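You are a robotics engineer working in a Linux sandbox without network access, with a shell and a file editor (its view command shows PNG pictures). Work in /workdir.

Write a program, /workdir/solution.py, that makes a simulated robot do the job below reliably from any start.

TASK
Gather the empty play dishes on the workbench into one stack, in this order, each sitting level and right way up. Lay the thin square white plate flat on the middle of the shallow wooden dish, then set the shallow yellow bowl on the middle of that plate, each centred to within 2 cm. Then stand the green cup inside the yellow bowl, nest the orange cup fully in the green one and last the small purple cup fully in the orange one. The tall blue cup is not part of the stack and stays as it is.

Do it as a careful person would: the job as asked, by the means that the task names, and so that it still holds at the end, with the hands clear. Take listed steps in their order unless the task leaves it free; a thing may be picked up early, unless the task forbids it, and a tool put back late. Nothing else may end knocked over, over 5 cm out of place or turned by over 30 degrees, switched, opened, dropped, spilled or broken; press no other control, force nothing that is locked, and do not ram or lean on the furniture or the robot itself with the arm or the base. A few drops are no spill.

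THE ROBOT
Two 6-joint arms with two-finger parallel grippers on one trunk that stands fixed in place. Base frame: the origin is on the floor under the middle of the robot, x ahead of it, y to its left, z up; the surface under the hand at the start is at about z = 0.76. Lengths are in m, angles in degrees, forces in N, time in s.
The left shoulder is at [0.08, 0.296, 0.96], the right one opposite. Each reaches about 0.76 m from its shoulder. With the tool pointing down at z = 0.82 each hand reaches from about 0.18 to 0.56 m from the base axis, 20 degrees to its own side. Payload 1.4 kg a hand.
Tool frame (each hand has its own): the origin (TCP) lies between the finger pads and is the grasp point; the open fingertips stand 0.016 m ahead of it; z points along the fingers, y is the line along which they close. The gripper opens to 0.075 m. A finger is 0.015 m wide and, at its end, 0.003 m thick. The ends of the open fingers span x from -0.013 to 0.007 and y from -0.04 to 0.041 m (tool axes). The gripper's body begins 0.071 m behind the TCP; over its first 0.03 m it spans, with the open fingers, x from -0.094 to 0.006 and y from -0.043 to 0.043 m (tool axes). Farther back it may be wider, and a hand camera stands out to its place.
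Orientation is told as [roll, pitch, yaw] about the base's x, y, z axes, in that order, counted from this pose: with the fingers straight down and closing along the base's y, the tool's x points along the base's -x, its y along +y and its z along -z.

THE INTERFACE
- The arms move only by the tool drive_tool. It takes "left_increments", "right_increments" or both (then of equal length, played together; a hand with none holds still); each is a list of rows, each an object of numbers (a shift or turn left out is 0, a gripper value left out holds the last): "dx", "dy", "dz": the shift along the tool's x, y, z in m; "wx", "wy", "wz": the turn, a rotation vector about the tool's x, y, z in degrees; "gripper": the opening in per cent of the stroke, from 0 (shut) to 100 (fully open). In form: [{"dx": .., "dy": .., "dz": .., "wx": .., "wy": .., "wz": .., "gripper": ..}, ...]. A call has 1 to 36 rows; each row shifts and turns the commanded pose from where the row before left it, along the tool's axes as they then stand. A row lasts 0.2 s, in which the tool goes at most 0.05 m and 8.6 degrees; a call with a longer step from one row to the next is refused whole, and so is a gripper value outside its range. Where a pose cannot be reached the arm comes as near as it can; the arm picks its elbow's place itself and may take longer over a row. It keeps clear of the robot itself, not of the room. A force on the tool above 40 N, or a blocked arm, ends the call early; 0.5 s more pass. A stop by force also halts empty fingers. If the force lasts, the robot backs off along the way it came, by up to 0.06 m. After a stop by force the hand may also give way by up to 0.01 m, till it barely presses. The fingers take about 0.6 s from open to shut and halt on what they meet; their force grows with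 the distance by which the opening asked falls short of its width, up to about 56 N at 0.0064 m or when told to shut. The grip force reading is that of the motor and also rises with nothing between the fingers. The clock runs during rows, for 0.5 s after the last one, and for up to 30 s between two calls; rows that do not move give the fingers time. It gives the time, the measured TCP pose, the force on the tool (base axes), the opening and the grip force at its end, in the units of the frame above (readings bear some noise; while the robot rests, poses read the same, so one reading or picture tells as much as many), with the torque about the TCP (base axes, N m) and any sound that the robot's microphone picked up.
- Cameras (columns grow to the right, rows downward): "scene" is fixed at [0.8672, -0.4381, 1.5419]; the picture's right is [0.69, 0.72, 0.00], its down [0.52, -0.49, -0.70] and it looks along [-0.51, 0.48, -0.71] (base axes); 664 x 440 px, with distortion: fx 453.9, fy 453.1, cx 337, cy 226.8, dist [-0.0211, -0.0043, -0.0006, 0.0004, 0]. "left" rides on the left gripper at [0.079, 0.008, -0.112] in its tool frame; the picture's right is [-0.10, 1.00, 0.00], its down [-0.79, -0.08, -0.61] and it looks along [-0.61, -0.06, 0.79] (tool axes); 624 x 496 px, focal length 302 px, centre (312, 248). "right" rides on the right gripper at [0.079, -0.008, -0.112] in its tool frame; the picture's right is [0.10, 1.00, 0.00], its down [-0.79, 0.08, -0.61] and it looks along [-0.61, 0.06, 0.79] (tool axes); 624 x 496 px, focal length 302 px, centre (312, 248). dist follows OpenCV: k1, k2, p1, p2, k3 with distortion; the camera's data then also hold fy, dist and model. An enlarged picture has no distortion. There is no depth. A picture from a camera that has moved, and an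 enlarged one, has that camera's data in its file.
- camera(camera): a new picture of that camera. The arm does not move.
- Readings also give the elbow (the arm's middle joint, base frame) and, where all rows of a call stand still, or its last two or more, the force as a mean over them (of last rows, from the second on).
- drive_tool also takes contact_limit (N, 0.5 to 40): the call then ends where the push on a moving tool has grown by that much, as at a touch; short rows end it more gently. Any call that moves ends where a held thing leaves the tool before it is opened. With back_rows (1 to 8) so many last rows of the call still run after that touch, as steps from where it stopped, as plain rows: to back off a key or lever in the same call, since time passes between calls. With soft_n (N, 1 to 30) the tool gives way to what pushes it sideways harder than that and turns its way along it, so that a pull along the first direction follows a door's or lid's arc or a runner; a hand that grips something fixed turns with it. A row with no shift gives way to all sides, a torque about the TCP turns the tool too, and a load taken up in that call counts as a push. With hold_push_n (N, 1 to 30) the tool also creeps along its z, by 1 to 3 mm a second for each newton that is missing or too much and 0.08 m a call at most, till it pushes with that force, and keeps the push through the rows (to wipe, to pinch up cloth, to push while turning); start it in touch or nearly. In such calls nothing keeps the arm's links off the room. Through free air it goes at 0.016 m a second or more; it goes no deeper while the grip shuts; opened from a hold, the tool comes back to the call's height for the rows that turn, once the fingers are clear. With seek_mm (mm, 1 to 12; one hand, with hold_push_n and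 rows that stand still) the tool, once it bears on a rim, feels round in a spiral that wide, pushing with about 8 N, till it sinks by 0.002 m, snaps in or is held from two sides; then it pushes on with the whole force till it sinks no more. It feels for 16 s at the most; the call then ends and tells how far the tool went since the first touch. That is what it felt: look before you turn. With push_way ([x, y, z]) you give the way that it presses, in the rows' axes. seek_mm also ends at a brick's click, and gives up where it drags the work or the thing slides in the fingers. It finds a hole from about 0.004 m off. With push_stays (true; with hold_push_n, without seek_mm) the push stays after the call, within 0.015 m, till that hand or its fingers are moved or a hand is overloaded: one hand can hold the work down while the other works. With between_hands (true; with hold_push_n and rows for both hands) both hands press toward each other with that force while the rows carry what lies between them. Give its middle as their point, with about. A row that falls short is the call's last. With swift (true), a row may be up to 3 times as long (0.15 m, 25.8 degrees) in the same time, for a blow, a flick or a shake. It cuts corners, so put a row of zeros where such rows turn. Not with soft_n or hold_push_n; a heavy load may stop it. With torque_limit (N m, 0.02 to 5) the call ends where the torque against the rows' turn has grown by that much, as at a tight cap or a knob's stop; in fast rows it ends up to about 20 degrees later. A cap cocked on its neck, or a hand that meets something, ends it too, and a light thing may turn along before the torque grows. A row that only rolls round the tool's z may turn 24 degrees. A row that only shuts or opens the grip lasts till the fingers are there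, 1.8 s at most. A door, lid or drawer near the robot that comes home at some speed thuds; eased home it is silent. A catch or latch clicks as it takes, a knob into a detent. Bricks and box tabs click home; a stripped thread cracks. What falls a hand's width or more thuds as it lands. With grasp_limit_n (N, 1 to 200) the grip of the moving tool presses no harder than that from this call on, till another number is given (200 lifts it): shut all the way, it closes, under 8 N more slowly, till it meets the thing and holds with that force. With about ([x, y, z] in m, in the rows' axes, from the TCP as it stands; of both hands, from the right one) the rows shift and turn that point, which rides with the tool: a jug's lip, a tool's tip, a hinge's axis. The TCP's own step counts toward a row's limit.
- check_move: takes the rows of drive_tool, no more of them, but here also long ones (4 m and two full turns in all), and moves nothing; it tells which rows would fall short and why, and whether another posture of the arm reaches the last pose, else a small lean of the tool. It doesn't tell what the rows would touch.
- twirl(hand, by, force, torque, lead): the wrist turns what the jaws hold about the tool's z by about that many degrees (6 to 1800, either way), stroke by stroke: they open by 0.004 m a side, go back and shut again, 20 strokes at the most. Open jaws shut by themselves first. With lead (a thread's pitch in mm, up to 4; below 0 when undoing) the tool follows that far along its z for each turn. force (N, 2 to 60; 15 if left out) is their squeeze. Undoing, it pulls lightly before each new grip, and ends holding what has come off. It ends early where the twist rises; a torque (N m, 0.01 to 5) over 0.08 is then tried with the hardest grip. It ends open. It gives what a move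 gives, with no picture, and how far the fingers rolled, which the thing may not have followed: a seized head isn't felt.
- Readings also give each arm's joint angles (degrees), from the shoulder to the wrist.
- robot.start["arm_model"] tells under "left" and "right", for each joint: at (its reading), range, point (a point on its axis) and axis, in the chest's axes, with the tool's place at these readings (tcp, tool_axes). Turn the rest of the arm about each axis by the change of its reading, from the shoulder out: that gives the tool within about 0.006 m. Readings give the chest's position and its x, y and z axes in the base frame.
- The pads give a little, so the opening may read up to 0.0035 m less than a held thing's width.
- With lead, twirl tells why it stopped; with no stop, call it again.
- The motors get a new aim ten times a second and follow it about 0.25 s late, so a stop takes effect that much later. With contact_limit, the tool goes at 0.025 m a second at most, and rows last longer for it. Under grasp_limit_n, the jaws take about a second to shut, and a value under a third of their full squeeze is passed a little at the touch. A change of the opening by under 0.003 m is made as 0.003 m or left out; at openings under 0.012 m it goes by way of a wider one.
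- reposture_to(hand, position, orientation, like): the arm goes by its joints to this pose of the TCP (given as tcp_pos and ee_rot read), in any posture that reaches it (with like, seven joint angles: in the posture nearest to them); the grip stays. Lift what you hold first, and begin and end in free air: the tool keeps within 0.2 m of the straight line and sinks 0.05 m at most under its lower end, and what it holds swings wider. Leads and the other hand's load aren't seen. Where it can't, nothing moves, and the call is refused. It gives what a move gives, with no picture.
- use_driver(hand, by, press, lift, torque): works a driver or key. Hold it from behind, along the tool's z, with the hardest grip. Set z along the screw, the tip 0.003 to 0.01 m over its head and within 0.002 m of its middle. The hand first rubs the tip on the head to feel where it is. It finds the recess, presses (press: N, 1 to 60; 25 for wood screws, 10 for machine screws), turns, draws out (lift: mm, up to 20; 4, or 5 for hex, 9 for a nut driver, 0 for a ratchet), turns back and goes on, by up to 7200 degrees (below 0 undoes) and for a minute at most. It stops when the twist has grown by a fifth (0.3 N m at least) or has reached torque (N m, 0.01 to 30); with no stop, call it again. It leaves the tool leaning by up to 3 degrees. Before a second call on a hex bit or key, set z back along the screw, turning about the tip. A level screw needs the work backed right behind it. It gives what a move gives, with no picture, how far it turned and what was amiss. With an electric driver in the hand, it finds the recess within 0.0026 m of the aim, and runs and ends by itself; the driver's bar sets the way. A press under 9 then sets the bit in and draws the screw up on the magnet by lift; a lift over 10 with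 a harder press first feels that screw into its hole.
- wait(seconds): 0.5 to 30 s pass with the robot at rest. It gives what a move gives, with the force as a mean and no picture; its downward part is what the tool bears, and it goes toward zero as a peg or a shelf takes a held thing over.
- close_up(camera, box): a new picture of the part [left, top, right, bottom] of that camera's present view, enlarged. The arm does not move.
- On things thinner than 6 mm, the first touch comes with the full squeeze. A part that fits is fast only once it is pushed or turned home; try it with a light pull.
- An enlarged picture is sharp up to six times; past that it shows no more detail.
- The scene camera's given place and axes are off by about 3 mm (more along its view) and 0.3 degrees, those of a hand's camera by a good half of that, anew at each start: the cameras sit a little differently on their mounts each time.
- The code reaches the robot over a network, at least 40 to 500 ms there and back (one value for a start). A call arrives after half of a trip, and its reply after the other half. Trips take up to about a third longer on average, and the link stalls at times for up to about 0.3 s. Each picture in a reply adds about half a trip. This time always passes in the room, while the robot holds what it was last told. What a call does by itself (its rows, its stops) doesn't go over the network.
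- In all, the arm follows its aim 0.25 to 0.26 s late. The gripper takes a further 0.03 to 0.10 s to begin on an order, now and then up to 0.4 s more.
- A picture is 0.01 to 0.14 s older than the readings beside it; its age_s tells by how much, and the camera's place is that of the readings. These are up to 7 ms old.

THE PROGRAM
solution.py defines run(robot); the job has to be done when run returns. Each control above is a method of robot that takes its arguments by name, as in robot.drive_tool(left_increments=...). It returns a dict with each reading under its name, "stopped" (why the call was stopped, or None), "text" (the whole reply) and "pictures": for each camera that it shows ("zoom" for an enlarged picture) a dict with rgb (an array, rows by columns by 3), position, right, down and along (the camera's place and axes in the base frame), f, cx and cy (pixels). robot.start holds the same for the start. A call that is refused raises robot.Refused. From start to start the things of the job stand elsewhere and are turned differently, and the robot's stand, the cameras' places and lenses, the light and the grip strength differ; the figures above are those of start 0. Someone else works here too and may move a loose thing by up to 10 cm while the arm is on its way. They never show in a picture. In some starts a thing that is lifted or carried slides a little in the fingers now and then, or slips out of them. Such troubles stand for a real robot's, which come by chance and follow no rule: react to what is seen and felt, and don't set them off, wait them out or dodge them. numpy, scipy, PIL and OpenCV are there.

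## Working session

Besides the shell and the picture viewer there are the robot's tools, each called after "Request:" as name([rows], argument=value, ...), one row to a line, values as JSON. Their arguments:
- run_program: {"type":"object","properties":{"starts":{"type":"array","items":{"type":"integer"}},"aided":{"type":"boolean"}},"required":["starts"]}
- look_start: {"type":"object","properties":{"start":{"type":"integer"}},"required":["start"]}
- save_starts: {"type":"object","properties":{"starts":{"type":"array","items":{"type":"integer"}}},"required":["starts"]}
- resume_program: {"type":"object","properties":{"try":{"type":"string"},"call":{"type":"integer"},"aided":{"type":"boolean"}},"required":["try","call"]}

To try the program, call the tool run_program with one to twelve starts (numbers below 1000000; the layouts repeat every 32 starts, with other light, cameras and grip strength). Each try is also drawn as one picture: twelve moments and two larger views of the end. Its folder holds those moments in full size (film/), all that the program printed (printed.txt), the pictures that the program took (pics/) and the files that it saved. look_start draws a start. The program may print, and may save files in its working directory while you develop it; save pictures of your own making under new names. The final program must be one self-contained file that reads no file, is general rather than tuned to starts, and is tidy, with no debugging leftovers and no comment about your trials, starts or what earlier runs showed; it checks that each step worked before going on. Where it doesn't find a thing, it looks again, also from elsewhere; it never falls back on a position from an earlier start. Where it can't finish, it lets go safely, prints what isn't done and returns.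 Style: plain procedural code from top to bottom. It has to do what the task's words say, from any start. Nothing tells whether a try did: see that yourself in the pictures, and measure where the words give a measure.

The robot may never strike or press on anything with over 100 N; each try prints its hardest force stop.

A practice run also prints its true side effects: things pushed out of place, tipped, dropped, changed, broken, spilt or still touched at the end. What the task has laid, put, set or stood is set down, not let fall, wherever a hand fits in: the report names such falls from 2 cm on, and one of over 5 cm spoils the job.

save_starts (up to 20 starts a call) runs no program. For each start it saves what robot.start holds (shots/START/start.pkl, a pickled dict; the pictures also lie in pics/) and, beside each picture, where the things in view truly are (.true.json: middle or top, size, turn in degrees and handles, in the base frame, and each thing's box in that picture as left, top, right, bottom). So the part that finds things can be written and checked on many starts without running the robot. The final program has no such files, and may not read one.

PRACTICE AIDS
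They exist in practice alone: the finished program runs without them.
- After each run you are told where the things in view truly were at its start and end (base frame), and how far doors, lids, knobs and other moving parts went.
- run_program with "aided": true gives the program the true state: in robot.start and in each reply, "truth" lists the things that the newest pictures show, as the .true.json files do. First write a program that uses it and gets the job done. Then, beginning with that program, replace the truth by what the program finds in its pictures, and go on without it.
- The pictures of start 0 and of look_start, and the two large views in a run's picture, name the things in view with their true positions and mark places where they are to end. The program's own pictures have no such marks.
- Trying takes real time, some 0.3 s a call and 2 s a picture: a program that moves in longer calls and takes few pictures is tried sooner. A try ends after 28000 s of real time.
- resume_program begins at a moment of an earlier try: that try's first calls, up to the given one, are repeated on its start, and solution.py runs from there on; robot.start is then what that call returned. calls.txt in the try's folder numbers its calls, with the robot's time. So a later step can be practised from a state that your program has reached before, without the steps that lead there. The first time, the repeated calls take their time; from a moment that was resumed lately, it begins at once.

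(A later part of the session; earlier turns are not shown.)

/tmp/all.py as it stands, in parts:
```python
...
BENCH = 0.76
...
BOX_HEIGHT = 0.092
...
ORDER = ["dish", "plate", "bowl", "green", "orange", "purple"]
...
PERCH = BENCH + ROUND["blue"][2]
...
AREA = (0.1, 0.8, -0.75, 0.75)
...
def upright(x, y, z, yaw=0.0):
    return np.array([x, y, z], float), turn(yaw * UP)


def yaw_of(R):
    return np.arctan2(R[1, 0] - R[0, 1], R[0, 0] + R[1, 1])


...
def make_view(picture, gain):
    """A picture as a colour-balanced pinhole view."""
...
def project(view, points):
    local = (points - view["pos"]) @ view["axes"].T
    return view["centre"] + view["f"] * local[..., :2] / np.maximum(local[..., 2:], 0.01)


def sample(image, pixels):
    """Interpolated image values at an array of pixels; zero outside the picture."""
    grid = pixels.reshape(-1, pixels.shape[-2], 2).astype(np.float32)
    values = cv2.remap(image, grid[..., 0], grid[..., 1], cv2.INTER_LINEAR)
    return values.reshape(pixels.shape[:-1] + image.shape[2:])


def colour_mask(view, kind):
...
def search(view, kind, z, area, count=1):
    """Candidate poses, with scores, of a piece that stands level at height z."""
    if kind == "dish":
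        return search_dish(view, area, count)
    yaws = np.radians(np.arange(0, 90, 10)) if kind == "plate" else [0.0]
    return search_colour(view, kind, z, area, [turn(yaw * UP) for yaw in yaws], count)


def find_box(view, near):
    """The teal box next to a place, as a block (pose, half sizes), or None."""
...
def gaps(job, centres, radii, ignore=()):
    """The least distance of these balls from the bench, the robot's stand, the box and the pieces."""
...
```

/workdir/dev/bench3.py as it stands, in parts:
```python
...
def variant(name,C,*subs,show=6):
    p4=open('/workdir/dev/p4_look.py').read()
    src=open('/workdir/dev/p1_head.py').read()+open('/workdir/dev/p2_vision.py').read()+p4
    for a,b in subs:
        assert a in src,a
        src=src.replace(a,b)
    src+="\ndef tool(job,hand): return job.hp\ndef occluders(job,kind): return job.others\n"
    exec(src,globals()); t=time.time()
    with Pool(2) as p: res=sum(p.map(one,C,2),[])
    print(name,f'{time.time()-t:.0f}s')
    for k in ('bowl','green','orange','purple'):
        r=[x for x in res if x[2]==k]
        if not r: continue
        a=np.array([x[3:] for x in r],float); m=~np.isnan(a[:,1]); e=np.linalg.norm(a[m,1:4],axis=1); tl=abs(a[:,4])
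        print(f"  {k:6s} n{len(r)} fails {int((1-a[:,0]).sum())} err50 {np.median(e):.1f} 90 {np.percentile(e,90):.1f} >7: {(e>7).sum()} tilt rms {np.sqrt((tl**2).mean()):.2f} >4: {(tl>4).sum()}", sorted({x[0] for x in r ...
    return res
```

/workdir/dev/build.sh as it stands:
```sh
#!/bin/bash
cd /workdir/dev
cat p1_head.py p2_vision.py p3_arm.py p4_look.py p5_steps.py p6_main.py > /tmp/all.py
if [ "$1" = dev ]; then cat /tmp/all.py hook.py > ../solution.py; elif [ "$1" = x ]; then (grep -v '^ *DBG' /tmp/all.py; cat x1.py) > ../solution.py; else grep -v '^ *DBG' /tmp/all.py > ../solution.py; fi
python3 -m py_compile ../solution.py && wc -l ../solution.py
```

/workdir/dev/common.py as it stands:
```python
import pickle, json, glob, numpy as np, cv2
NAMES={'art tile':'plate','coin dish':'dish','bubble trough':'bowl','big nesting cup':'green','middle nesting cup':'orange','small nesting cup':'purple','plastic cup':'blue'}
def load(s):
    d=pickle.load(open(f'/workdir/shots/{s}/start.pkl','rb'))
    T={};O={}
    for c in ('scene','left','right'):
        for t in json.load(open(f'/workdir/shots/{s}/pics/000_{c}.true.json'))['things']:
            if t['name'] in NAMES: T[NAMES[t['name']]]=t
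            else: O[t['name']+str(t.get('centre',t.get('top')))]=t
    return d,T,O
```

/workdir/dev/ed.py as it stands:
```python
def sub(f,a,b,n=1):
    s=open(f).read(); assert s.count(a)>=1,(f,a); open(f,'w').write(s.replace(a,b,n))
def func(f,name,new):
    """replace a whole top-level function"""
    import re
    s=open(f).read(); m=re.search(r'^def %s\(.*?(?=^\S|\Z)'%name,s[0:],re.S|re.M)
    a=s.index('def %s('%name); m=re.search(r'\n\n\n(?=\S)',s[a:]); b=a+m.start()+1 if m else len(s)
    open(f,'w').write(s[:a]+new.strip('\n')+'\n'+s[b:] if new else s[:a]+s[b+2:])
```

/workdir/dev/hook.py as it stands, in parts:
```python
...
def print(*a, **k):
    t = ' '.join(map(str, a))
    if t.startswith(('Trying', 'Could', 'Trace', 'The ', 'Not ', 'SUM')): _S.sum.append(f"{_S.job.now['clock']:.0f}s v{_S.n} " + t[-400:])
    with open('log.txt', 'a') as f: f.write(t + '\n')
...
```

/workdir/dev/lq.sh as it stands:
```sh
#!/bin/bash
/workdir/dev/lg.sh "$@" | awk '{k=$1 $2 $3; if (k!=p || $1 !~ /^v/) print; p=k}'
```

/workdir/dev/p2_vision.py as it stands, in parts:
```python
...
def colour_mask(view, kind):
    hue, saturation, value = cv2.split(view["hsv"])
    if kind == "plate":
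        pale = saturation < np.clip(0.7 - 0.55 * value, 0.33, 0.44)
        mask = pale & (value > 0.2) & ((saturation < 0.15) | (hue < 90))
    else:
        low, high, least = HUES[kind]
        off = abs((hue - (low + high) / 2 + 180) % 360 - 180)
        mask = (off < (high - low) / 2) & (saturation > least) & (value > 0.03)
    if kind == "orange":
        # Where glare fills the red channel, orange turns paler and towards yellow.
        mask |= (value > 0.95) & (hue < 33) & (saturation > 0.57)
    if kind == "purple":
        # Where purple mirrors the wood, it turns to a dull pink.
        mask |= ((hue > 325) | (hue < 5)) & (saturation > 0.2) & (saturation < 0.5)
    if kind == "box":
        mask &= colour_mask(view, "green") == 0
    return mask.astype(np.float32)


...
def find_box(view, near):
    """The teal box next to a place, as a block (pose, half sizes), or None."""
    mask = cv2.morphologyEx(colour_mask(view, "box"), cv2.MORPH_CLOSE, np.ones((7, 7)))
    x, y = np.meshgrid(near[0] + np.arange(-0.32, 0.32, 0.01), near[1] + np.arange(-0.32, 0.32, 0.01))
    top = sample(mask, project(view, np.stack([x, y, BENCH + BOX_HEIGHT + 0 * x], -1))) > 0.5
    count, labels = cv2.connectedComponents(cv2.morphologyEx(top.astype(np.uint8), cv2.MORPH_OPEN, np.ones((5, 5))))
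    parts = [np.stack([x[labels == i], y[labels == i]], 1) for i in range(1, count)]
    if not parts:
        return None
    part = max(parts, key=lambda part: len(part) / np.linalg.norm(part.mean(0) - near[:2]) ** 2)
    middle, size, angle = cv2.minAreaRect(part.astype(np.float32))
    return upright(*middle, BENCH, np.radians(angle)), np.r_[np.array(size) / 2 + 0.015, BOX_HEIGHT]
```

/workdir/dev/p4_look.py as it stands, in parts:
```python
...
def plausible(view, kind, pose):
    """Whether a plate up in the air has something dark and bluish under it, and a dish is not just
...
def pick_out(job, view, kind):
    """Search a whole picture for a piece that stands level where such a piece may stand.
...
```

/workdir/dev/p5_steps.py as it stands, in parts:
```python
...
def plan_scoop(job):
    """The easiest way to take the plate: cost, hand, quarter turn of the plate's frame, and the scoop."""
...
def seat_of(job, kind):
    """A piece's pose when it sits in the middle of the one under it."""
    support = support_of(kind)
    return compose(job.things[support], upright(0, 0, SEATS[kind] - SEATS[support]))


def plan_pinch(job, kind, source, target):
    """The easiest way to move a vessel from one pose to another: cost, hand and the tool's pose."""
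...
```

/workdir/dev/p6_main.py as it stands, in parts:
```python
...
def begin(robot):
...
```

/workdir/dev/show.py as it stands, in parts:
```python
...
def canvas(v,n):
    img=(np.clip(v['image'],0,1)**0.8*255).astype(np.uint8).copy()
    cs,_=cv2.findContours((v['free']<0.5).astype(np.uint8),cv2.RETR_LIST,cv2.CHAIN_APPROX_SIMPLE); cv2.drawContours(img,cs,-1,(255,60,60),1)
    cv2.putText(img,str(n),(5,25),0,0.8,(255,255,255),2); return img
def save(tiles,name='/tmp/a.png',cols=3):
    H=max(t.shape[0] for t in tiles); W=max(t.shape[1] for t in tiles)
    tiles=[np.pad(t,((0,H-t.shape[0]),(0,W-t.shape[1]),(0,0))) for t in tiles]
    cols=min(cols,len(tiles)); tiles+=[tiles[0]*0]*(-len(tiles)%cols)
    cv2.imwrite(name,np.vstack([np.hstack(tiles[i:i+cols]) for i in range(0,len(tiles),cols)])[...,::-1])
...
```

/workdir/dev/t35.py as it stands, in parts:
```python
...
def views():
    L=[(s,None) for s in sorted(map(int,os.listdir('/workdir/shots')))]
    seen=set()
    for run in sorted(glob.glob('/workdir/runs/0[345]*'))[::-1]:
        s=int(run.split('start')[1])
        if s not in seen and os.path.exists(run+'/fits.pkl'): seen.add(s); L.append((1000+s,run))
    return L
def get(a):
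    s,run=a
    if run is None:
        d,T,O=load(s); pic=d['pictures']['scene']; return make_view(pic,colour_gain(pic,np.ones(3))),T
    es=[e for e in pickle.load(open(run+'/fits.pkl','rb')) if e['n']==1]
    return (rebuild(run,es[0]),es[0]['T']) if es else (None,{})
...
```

View /tmp/a.png

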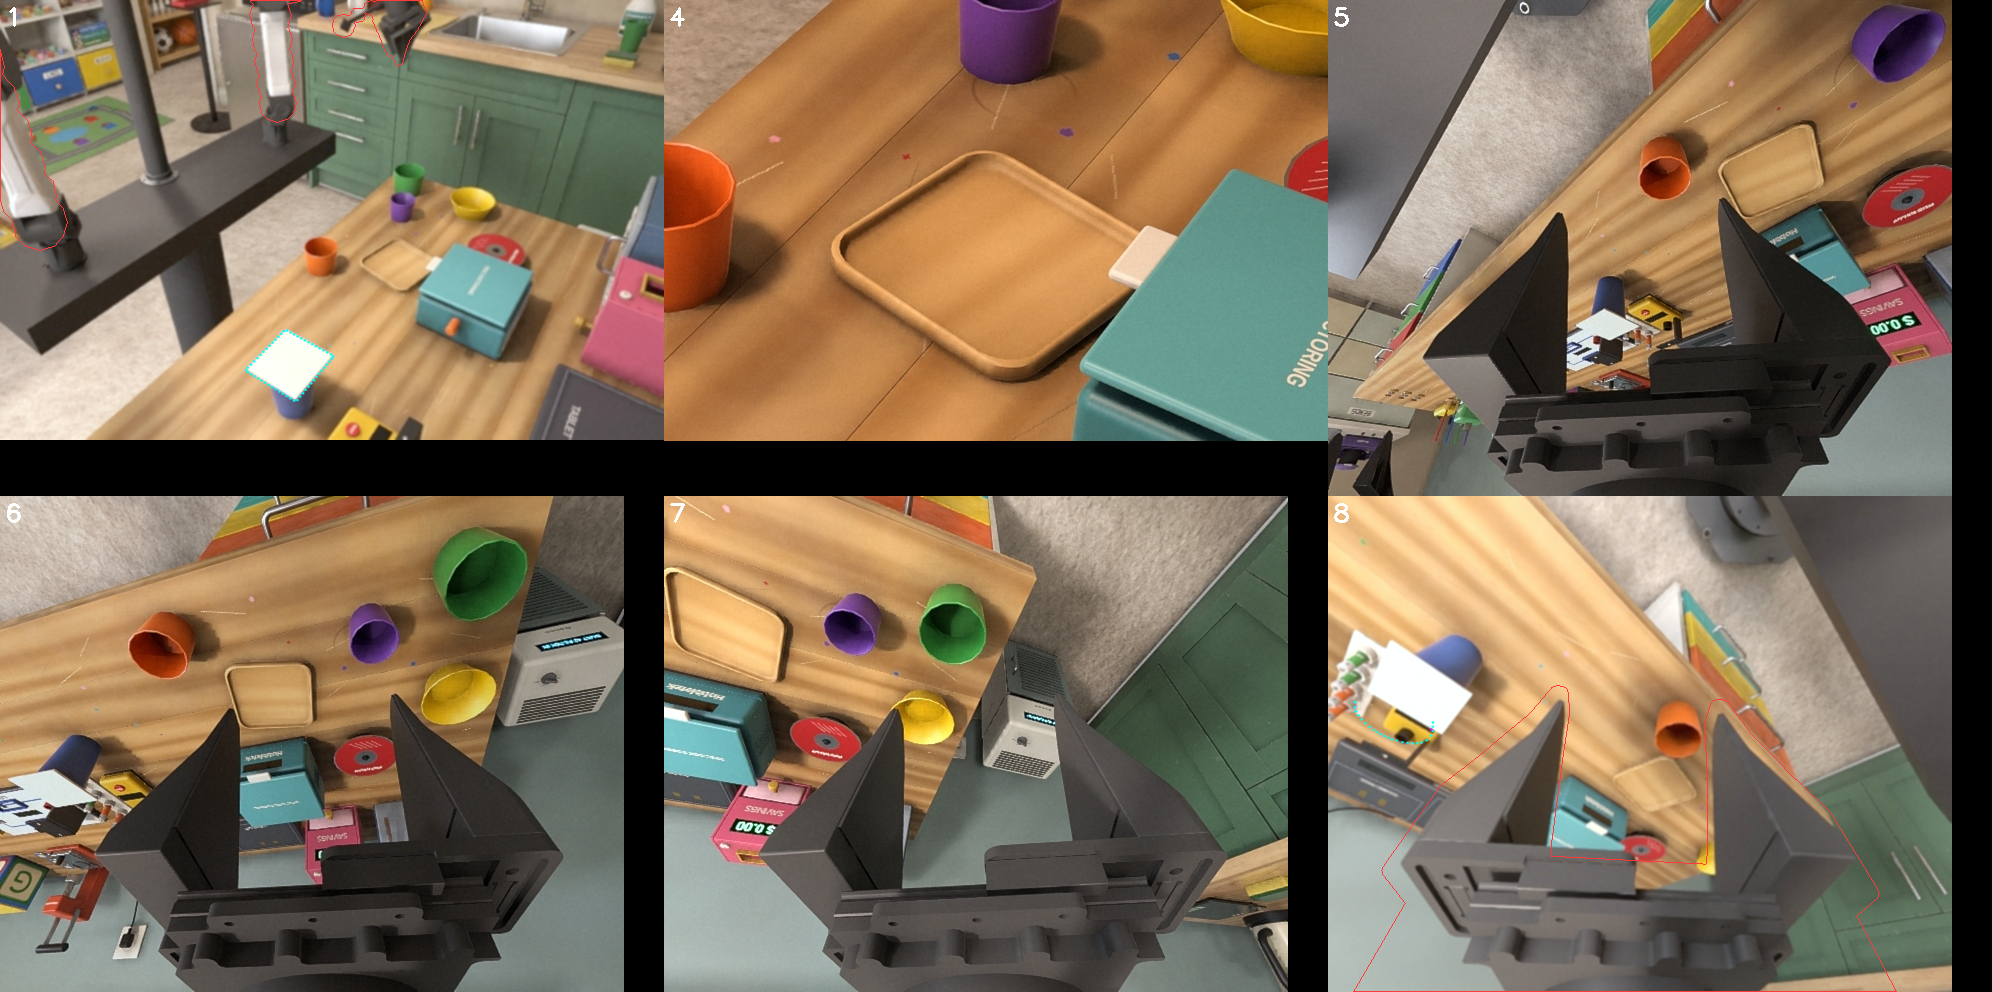

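```bash
cd /workdir/dev; cat > t38.py <<'E'
exec(open('/workdir/dev/t35.py').read().split("def one")[0])
v,T=get((0,'/workdir/runs/051_start224'))
print(search(v,'bowl',BENCH,AREA,3)); b=find_box(v,np.array(T['dish']['centre'])); print(b[0][0],np.degrees(yaw_of(b[0][1])),b[1])
def one(a):
    v,T=get(a)
    if 'dish' not in T: return None
    b=find_box(v,np.array(T['dish']['centre']))
    if b is None: return (a[0],)+(np.nan,)*5
    return (a[0],*(b[0][0][:2]-T['plate']['centre'][:2]),(np.degrees(yaw_of(b[0][1]))+45)%90-45,*np.sort(b[1][:2]))
with Pool(2) as p: R=np.array([r for r in p.map(one,views()) if r])
print(np.nanmedian(R,0)); print(R[(R[:,5]>0.115)|(R[:,4]<0.07)|np.isnan(R[:,4])|(abs(R[:,3])>12)])
img=canvas(v,224); save([img,(colour_mask(v,'box')[...,None]*[255,255,255]).astype(np.uint8)])
E
python3 t38.py; python3 - <<'E'
from common import *
for s in (224,0,5):
    d,T,O=load(s)
    for k,t in O.items():
        if 'polisher' in k: print(s,T['plate']['centre'],t['name'],t.get('centre'),t.get('size'),t.get('yaw'))
E
```

```text
[((array([0.58, 0.41, 0.76]), array([[1., 0., 0.],
       [0., 1., 0.],
       [0., 0., 1.]])), np.float64(0.9609375)), ((array([0.6 , 0.39, 0.76]), array([[1., 0., 0.],
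       [0., 1., 0.],
       [0., 0., 1.]])), np.float64(0.6070173382759094)), ((array([0.56, 0.44, 0.76]), array([[1., 0., 0.],
       [0., 1., 0.],
       [0., 0., 1.]])), np.float64(0.5314871668815613))]
[0.52 0.33 0.76] 89.99999999999999 [0.13 0.33 0.09]
[234.     0.16   0.25   0.     0.09   0.11]
[[   2.      0.15    0.23    0.      0.09    0.13]
 [   5.      0.16    0.4     0.      0.09    0.12]
 [  10.      0.16    0.2     0.      0.09    0.13]
 [  13.      0.15    0.25    0.      0.1     0.12]
 [  14.      0.32    0.12  -45.      0.08    0.14]
 [  16.      0.16    0.15    0.      0.09    0.12]
 [  17.      0.16    0.1     0.      0.08    0.12]
 [  18.      0.16    0.34    0.      0.08    0.12]
 [  19.      0.14    0.23    0.      0.06    0.09]
 [  21.      0.11    0.34    0.      0.05    0.09]
 [  24.      0.22    0.17    0.      0.09    0.12]
 [  25.      0.17    0.21    0.      0.1     0.12]
 [  29.      0.22    0.23    0.      0.1     0.12]
 [ 100.      0.22    0.17    0.      0.08    0.12]
 [ 102.      0.14    0.4     0.      0.11    0.12]
 [ 103.       nan     nan     nan     nan     nan]
 [ 104.      0.13    0.41    0.      0.12    0.12]
 [ 106.      0.11    0.16    0.      0.04    0.09]
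 [ 200.      0.16    0.42    0.      0.08    0.13]
 [ 203.     -0.05    0.68    0.      0.07    0.31]
 [ 204.      0.16    0.23    0.      0.09    0.12]
 [ 205.      0.13    0.28    0.      0.05    0.09]
 [ 206.      0.33    0.09  -45.      0.1     0.11]
 [ 208.      0.16    0.2     0.      0.09    0.12]
 [ 209.      0.13    0.13    0.      0.04    0.09]
 [ 210.      0.15    0.34    0.      0.09    0.12]
 [ 212.      0.16    0.34    0.      0.09    0.12]
 [ 217.      0.12    0.25    0.      0.05    0.09]
 [ 218.      0.15    0.3     0.      0.08    0.12]
 [ 219.      0.19    0.17    0.      0.09    0.12]
 [ 221.      0.21    0.24    0.      0.1     0.12]
 [ 222.      0.15    0.28    0.      0.09    0.12]
 [ 224.     -0.03    0.58    0.      0.13    0.33]
 [ 228.      0.21    0.22    0.      0.1     0.12]
 [ 229.      0.16    0.34    0.      0.09    0.12]
 [ 232.      0.15    0.35    0.      0.08    0.12]
 [ 235.     -0.04    0.65    0.      0.1     0.3 ]
 [ 236.      0.15    0.24    0.      0.09    0.12]
 [ 238.      0.3     0.06  -45.      0.09    0.11]
 [ 239.      0.16    0.29    0.      0.08    0.12]
 [ 241.      0.15    0.17    0.      0.1     0.12]
 [ 248.      0.22    0.17    0.      0.09    0.14]
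 [1239.      0.16    0.29    0.      0.08    0.12]
 [1228.      0.22    0.22    0.      0.1     0.12]
 [1224.     -0.03    0.58    0.      0.13    0.33]
 [1222.      0.15    0.28    0.      0.09    0.12]
 [1210.      0.15    0.34    0.      0.09    0.12]
 [1219.      0.19    0.17    0.      0.09    0.12]
 [1218.      0.15    0.3     0.      0.08    0.12]
 [1217.      0.12    0.25    0.      0.05    0.09]
 [1212.      0.16    0.34    0.      0.09    0.12]
 [1209.      0.13    0.13    0.      0.04    0.09]
 [1208.      0.16    0.2     0.      0.09    0.12]
 [1241.      0.15    0.17    0.      0.1     0.12]
 [1206.      0.33    0.09  -45.      0.1     0.11]
 [1205.      0.13    0.28    0.      0.05    0.09]
 [1204.      0.16    0.23    0.      0.09    0.12]
 [1203.     -0.06    0.68    0.      0.07    0.32]
 [1229.      0.16    0.34    0.      0.09    0.12]
 [1221.      0.21    0.24    0.      0.1     0.12]
 [1200.      0.16    0.42    0.      0.09    0.13]
 [1002.      0.15    0.23    0.      0.09    0.13]
 [1013.      0.15    0.25    0.      0.1     0.12]
 [1104.      0.13    0.41    0.      0.12    0.12]
 [1238.      0.3     0.06  -45.      0.09    0.11]
 [1103.       nan     nan     nan     nan     nan]
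 [1102.      0.14    0.4     0.      0.11    0.12]
 [1046.      0.32    0.1   -45.      0.1     0.11]
 [1024.      0.22    0.17    0.      0.09    0.12]
 [1021.      0.11    0.34    0.      0.05    0.09]
 [1018.      0.16    0.34    0.      0.08    0.12]
 [1019.      0.14    0.23    0.      0.06    0.09]
 [1014.      0.32    0.12  -45.      0.08    0.14]]
```

View /tmp/a.png

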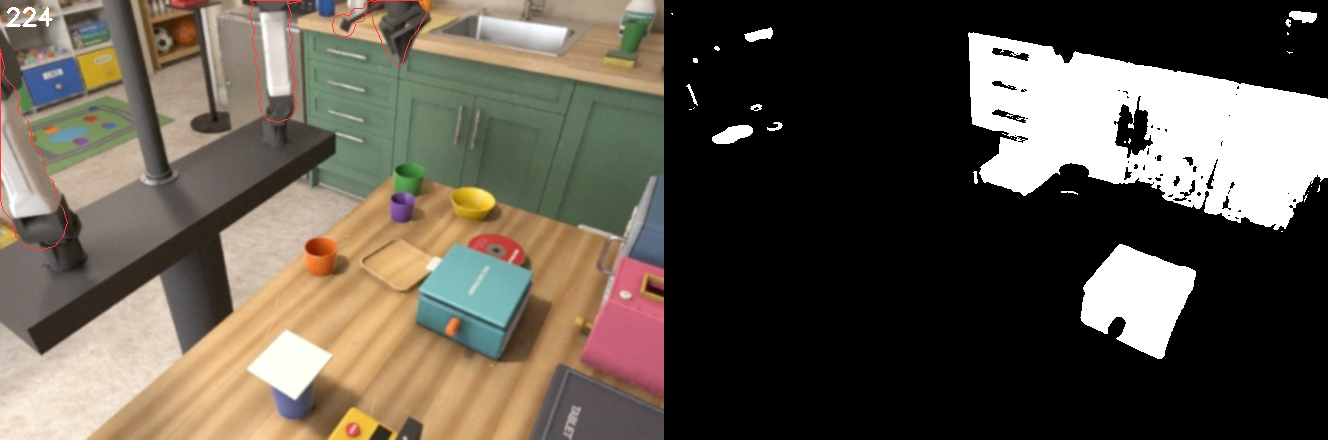

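```bash
cd /workdir/dev; cat > t38.py <<'E'
exec(open('/workdir/dev/t35.py').read().split("def one")[0])
def one(a):
    view,T=get(a); rows=[]
    if 'dish' not in T: return rows
    near=np.array(T['dish']['centre'])
    mask = cv2.morphologyEx(colour_mask(view, "box"), cv2.MORPH_CLOSE, np.ones((7, 7)))
    x, y = np.meshgrid(near[0] + np.arange(-0.32, 0.32, 0.01), near[1] + np.arange(-0.32, 0.32, 0.01))
    px=project(view, np.stack([x, y, BENCH + BOX_HEIGHT + 0 * x], -1)); top = sample(mask, px) > 0.5; hsv=sample(view['hsv'],px)
    count, labels = cv2.connectedComponents(cv2.morphologyEx(top.astype(np.uint8), cv2.MORPH_OPEN, np.ones((5, 5))))
    for i in range(1,count):
        part=np.stack([x[labels == i], y[labels == i]], 1); m,size,ang=cv2.minAreaRect(part.astype(np.float32))
        rows.append((a[0],len(part)/np.linalg.norm(part.mean(0)-near[:2])**2/1000,*(np.array(m)-T['plate']['centre'][:2]),(ang+45)%90-45,*np.sort(size)/2,*np.median(hsv[labels==i],0)))
    return rows
with Pool(2) as p: R=np.array(sum(p.map(one,[a for a in views() if a[0]<1000]),[]))
np.save('/tmp/R.npy',R)
good=(abs(R[:,2]-0.17)<0.07)&(R[:,6]<0.14)&(R[:,6]>0.06)&(R[:,7]>140)
g=R[good]; print(len(np.unique(R[:,0])),len(g)); print(g[np.argsort(g[:,7])[[0,1,2,3,-3,-2,-1]]]); print(g[np.argsort(g[:,8])[:8]]); print('others'); print(R[~good])
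E
python3 t38.py
```

```text
91 84
[[220.     6.08   0.16   0.39   0.     0.08   0.08 140.27   0.16   0.62]
 [230.     6.62   0.16   0.38   0.     0.08   0.09 143.02   0.2    0.61]
 [249.     6.74   0.17   0.27   0.     0.08   0.09 145.47   0.2    0.58]
 [245.     5.77   0.16   0.36   0.     0.07   0.09 148.18   0.21   0.56]
 [231.     6.68   0.16   0.12   0.     0.08   0.09 183.74   0.45   0.53]
 [223.    10.36   0.2    0.19   0.     0.07   0.09 184.     0.45   0.55]
 [229.     7.92   0.16   0.34   0.     0.08   0.1  184.29   0.43   0.59]]
[[220.     6.08   0.16   0.39   0.     0.08   0.08 140.27   0.16   0.62]
 [209.     2.91   0.13   0.13   0.     0.03   0.07 149.35   0.17   0.65]
 [217.     4.24   0.12   0.25   0.     0.03   0.08 148.44   0.19   0.56]
 [230.     6.62   0.16   0.38   0.     0.08   0.09 143.02   0.2    0.61]
 [249.     6.74   0.17   0.27   0.     0.08   0.09 145.47   0.2    0.58]
 [ 11.     4.49   0.16   0.32   0.     0.07   0.08 150.3    0.21   0.67]
 [245.     5.77   0.16   0.36   0.     0.07   0.09 148.18   0.21   0.56]
 [  1.     7.92   0.16   0.29   0.     0.07   0.09 149.08   0.22   0.6 ]]
others
[[  0.     1.99  -0.17   0.66   0.     0.03   0.17 106.36   0.25   0.28]
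 [  0.     0.22   0.1    0.68   0.     0.02   0.03 100.63   0.29   0.23]
 [  2.     2.88  -0.26   0.47   0.     0.05   0.11 136.58   0.26   0.4 ]
 [ 14.    10.83   0.32   0.12 -45.     0.06   0.13 170.89   0.38   0.42]
 [ 15.     5.51   0.13   0.28   0.     0.06   0.07 135.14   0.16   0.58]
 [ 17.     2.83  -0.25   0.47   0.     0.07   0.08 103.33   0.24   0.36]
 [ 30.     4.7    0.16   0.26   0.     0.07   0.08 137.45   0.15   0.61]
 [100.     0.31  -0.24   0.46   0.     0.01   0.05 115.95   0.17   0.36]
 [101.     6.27   0.16   0.38   0.     0.08   0.08 125.4    0.14   0.65]
 [203.     7.05  -0.05   0.68   0.     0.05   0.3  134.51   0.24   0.37]
 [206.     8.09   0.33   0.09 -45.     0.08   0.1  146.94   0.23   0.55]
 [210.     0.79  -0.25   0.6    0.     0.05   0.05 108.72   0.25   0.27]
 [212.     0.85  -0.26   0.64   0.     0.04   0.08 106.18   0.24   0.25]
 [218.     0.63  -0.26   0.62   0.     0.03   0.06 107.26   0.23   0.35]
 [224.    12.06  -0.03   0.58   0.     0.12   0.31 111.61   0.23   0.42]
 [229.     2.62  -0.09   0.64   0.     0.04   0.24 109.15   0.22   0.26]
 [233.     5.15   0.17   0.36   0.     0.08   0.08 128.22   0.14   0.77]
 [235.    11.13  -0.04   0.65   0.     0.08   0.29 131.66   0.24   0.37]
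 [236.     1.09  -0.29   0.52   0.     0.05   0.06 108.12   0.24   0.28]
 [238.     7.66   0.3    0.06 -45.     0.08   0.1  181.27   0.41   0.6 ]
 [238.     0.12   0.47   0.52   0.     0.02   0.03 102.44   0.25   0.32]
 [243.     0.87  -0.23   0.58   0.     0.04   0.08 101.53   0.26   0.32]
 [248.     1.49  -0.23   0.43   0.     0.05   0.08 124.81   0.22   0.63]]
```

```bash
cd /workdir/dev; python3 - <<'E'
from ed import *
sub('p2_vision.py','''        mask &= colour_mask(view, "green") == 0
''','''        # In glare the teal box turns greenish, but then it is bright.
        mask &= (colour_mask(view, "green") == 0) & ((hue > 145) | (value > 0.48))
''')
sub('p2_vision.py','''    parts = [np.stack([x[labels == i], y[labels == i]], 1) for i in range(1, count)]
''','''    parts = [np.stack([x[labels == i], y[labels == i]], 1) for i in range(1, count)]
    parts = [part for part in parts if np.ptp(part, axis=0).max() < 0.32]
''')
E
cat > t38.py <<'E'
exec(open('/workdir/dev/t35.py').read().split("def one")[0])
def one(a):
    v,T=get(a)
    if 'dish' not in T: return None
    b=find_box(v,np.array(T['dish']['centre']))
    if b is None: return (a[0],)+(np.nan,)*6
    job=SimpleNamespace(things={},box=b)
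    g=min(gaps(job,np.r_[T[k]['centre'][:2],BENCH+0.08][None],0.0) for k in ORDER if k in T)
    return (a[0],*(b[0][0][:2]-T['plate']['centre'][:2]),(np.degrees(yaw_of(b[0][1]))+45)%90-45,*np.sort(b[1][:2]),g)
with Pool(2) as p: R=np.array([r for r in p.map(one,views()) if r])
print(len(R),np.nanmedian(R,0)); print(R[(R[:,5]>0.14)|(R[:,4]<0.06)|np.isnan(R[:,4])|(R[:,1]<0.08)|(R[:,6]<0.065)])
E
python3 t38.py; ./lq.sh 051_start239 45 60 | cut -c1-150; python3 show.py 051_start239 17
```

```text
149 [234.     0.16   0.25   0.     0.09   0.1    0.08]
[[  13.      0.15    0.25    0.      0.1     0.12    0.06]
 [  19.      0.14    0.23    0.      0.06    0.09    0.08]
 [  21.      0.11    0.34    0.      0.05    0.09    0.08]
 [ 102.      0.14    0.4     0.      0.11    0.12    0.06]
 [ 103.       nan     nan     nan     nan     nan     nan]
 [ 104.      0.13    0.41    0.      0.12    0.12    0.06]
 [ 106.      0.11    0.16    0.      0.04    0.09    0.08]
 [ 205.      0.13    0.28    0.      0.05    0.09    0.08]
 [ 209.      0.13    0.13    0.      0.04    0.09    0.08]
 [ 217.      0.12    0.25    0.      0.05    0.09    0.08]
 [1217.      0.12    0.25    0.      0.05    0.09    0.08]
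 [1209.      0.13    0.13    0.      0.04    0.09    0.08]
 [1205.      0.13    0.28    0.      0.05    0.09    0.08]
 [1013.      0.15    0.25    0.      0.1     0.12    0.06]
 [1104.      0.13    0.41    0.      0.12    0.12    0.06]
 [1103.       nan     nan     nan     nan     nan     nan]
 [1102.      0.14    0.4     0.      0.11    0.12    0.06]
 [1021.      0.11    0.34    0.      0.05    0.09    0.08]
 [1019.      0.14    0.23    0.      0.06    0.09    0.08]]
 47.2 lay_plate:travel l rows 30 at [430.5 -40.4 883.6] miss [0.2 -1. 2.5] F [-0.9 0.1 1.4] open 3.0 q [-54 45 76 31 47 -15] 
 v015 watch_plat plate a 0.93 s 0.89 dp [1.9 -7.7 -1.] dr [-3.2 -3.5 1.9] | true [478. -33. 842.] tilt 62 err [-1.4 -5.9 3.4]
 error left [-14.9 -8.8 3.4] [-5.6 -2.4 1.4]
 v015 watch_plat dish a 0.83 s 0.72 dp [-0.3 -0.7 0.2] dr [-0.1 -0. 0.1] | true [478. -19. 766.] tilt 0 err [-3.2 -10.7 -0.3]
 49.3 lay_plate:reach l rows 5 at [429.2 -39.1 856.3] miss [-1.1 0.3 -0.8] F [-2.7 4.2 0.8] open 3.0 q [-54 48 76 32 46 -12] 
 v016 watch_plat plate a 0.91 s 0.90 dp [0.7 0.7 -0.6] dr [-1.5 -0. 0.1] | true [476. -23. 816.] tilt 58 err [-1.6 -5.4 3.]
 error left [-14.2 -7.2 3.] [-7.1 -2.4 1.6]
 v016 watch_plat dish a 0.83 s 0.75 dp [-0. -0.1 0.3] dr [-0.2 0.1 0.2] | true [478. -19. 766.] tilt 0 err [-2.9 -10. -0.2]
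 51.1 lay_plate:reach l rows 3 at [431.2 -41.2 849.2] miss [0.8 -1.8 1.1] F [1.9 -1.4 1.] open 3.0 q [-54 50 75 32 46 -11] 
 52.1 lay_plate:reach l rows 2 at [430. -39.3 846.9] miss [-0.4 0.1 -1.2] F [-1.2 2.2 0.3] open 3.0 q [-54 50 75 32 47 -12] 
 53.3 lay_plate:touch_down l rows 3 at [429.9 -39.4 843.3] miss [-0.1 -0.1 1.4] F [-0.1 -0.7 1.1] open 3.0 q [-54 50 75 31 47 -12] 
 54.5 lay_plate:touch_down l rows 3 at [431.2 -39.3 842.6] miss [1.3 0.1 4.3] F [0. 0.2 3.4] open 3.0 q [-54 50 76 30 47 -12] 
 55.7 lay_plate:touch_down l rows 3 at [431.8 -39.2 842.] miss [0.6 0.1 4.4] F [-0.3 -1. 3.6] open 3.0 q [-54 50 76 30 48 -12] 
 error left [-14.2 -7.2 0.] [-7.1 -2.4 1.6]
 57.1 lay_plate:drive l rows 4 at [429.3 -37.3 848.2] miss [-1.1 2.1 -0.9] F [-1.6 0.9 -1.8] open 3.0 q [-54 49 74 33 46 -11] 
 v017 watch_plat plate a 0.46 s 0.91 dp [1.9 9.4 -0.3] dr [1.3 1.9 -3.9] | true [474. -22. 810.] tilt 57 err [1.2 3.5 0.4]
Trying again: the plate is not seen in the fingers.
 58.7 back_off:grip l rows 3 at [429.4 -37.3 848.4] miss [-1. 2.1 -0.7] F [-0.2 0.1 -1.7] open 3.0 q [-54 49 74 33 46 -11] 
```

Request:
save_starts(starts=[252,253,254,255,256,257,258,259,260,261,262,263,264,265,266,267,268,269,270,271])

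```text
shots/252: start.pkl, pics/000_scene.true.json, pics/000_right.true.json, pics/000_left.true.json
shots/253: start.pkl, pics/000_scene.true.json, pics/000_right.true.json, pics/000_left.true.json
shots/254: start.pkl, pics/000_scene.true.json, pics/000_right.true.json, pics/000_left.true.json
shots/255: start.pkl, pics/000_scene.true.json, pics/000_right.true.json, pics/000_left.true.json
shots/256: start.pkl, pics/000_scene.true.json, pics/000_right.true.json, pics/000_left.true.json
shots/257: start.pkl, pics/000_scene.true.json, pics/000_right.true.json, pics/000_left.true.json
shots/258: start.pkl, pics/000_scene.true.json, pics/000_right.true.json, pics/000_left.true.json
shots/259: start.pkl, pics/000_scene.true.json, pics/000_right.true.json, pics/000_left.true.json
shots/260: start.pkl, pics/000_scene.true.json, pics/000_right.true.json, pics/000_left.true.json
shots/261: start.pkl, pics/000_scene.true.json, pics/000_right.true.json, pics/000_left.true.json
shots/262: start.pkl, pics/000_scene.true.json, pics/000_right.true.json, pics/000_left.true.json
shots/263: start.pkl, pics/000_scene.true.json, pics/000_right.true.json, pics/000_left.true.json
shots/264: start.pkl, pics/000_scene.true.json, pics/000_right.true.json, pics/000_left.true.json
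shots/265: start.pkl, pics/000_scene.true.json, pics/000_right.true.json, pics/000_left.true.json
shots/266: start.pkl, pics/000_scene.true.json, pics/000_right.true.json, pics/000_left.true.json
shots/267: start.pkl, pics/000_scene.true.json, pics/000_right.true.json, pics/000_left.true.json
shots/268: start.pkl, pics/000_scene.true.json, pics/000_right.true.json, pics/000_left.true.json
shots/269: start.pkl, pics/000_scene.true.json, pics/000_right.true.json, pics/000_left.true.json
shots/270: start.pkl, pics/000_scene.true.json, pics/000_right.true.json, pics/000_left.true.json
shots/271: start.pkl, pics/000_scene.true.json, pics/000_right.true.json, pics/000_left.true.json
```

Request:
save_starts(starts=[272,273,274,275,276,277,278,279,280,281,282,283,284,285,286,287,288,289,290,291])

```text
shots/272: start.pkl, pics/000_scene.true.json, pics/000_right.true.json, pics/000_left.true.json
shots/273: start.pkl, pics/000_scene.true.json, pics/000_right.true.json, pics/000_left.true.json
shots/274: start.pkl, pics/000_scene.true.json, pics/000_right.true.json, pics/000_left.true.json
shots/275: start.pkl, pics/000_scene.true.json, pics/000_right.true.json, pics/000_left.true.json
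shots/276: start.pkl, pics/000_scene.true.json, pics/000_right.true.json, pics/000_left.true.json
shots/277: start.pkl, pics/000_scene.true.json, pics/000_right.true.json, pics/000_left.true.json
shots/278: start.pkl, pics/000_scene.true.json, pics/000_right.true.json, pics/000_left.true.json
shots/279: start.pkl, pics/000_scene.true.json, pics/000_right.true.json, pics/000_left.true.json
shots/280: start.pkl, pics/000_scene.true.json, pics/000_right.true.json, pics/000_left.true.json
shots/281: start.pkl, pics/000_scene.true.json, pics/000_right.true.json, pics/000_left.true.json
shots/282: start.pkl, pics/000_scene.true.json, pics/000_right.true.json, pics/000_left.true.json
shots/283: start.pkl, pics/000_scene.true.json, pics/000_right.true.json, pics/000_left.true.json
shots/284: start.pkl, pics/000_scene.true.json, pics/000_right.true.json, pics/000_left.true.json
shots/285: start.pkl, pics/000_scene.true.json, pics/000_right.true.json, pics/000_left.true.json
shots/286: start.pkl, pics/000_scene.true.json, pics/000_right.true.json, pics/000_left.true.json
shots/287: start.pkl, pics/000_scene.true.json, pics/000_right.true.json, pics/000_left.true.json
shots/288: start.pkl, pics/000_scene.true.json, pics/000_right.true.json, pics/000_left.true.json
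shots/289: start.pkl, pics/000_scene.true.json, pics/000_right.true.json, pics/000_left.true.json
shots/290: start.pkl, pics/000_scene.true.json, pics/000_right.true.json, pics/000_left.true.json
shots/291: start.pkl, pics/000_scene.true.json, pics/000_right.true.json, pics/000_left.true.json
```

```bash
cd /workdir/dev; cat > t39.py <<'E'
exec(open('/workdir/dev/t35.py').read().split("def one")[0])
exec(open('p5_steps.py').read()); exec(open('p6_main.py').read())
def scene_view(job,around=None): return job.scene
def one(s):
    d,T,O=load(s); job=begin(SimpleNamespace(start=d)); v=job.scene=make_view(d['pictures']['scene'],job.gain['scene']); notes=[]
    for k in ['plate','dish']+ORDER[2:]:
        if k not in T: notes.append(f'{k} not in view'); return s,notes
        c=np.array(T[k]['centre'])
        if k=='dish':
            L=[p for p,sc in search(v,k,BENCH,AREA,6) if sc>=0.2 and plausible(v,k,p) and gaps(job,np.r_[p[0][:2],BENCH+.08][None],0.0,job.things)>=0.02]
            r=[i for i,p in enumerate(L) if np.linalg.norm(p[0][:2]-c[:2])<0.02]
            if r[:1]!=[0]: notes.append(f'dish rank {r}')
            pose=L[r[0]] if r else None
        else: pose=pick_out(job,v,k)
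        e=np.inf if pose is None else np.linalg.norm(pose[0][:2]-c[:2])*1000
        if e>18: notes.append(f'{k} {e:.0f}'); pose=upright(*c[:2],PERCH if k=='plate' else BENCH,np.radians(T[k]['yaw']))
        job.things[k]=pose
        if k=='plate': job.things['blue']=upright(*pose[0][:2],BENCH)
        if k=='dish':
            job.box=find_box(v,pose[0])
            if job.box is None or job.box[0][0][0]<T['plate']['centre'][0]+0.08: notes.append(f'box {job.box and job.box[0][0]}')
    c=plan_scoop(job)[0]
    if c>40: notes.append(f'scoop {c:.0f}')
    job.things['plate']=seat_of(job,'plate')
    for k in ORDER[2:]:
        job.kind=k; c=plan_pinch(job,k,job.things[k],seat_of(job,k))[0]
        if c>25: notes.append(f'pinch {k} {c:.0f}')
        job.things[k]=seat_of(job,k)
    return s,notes
with Pool(2) as p:
    for s,n in p.imap(one,range(int(sys.argv[1]),int(sys.argv[2]))):
        if n: print(s,n,flush=True)
E
time python3 t39.py 252 292
```

```text
261 ['bowl 21', 'green 21']
real	1m23.297s
user	2m33.931s
sys	0m8.357s
```

```bash
cd /workdir/dev; ./build.sh dev
```

```text
1639 ../solution.py
```

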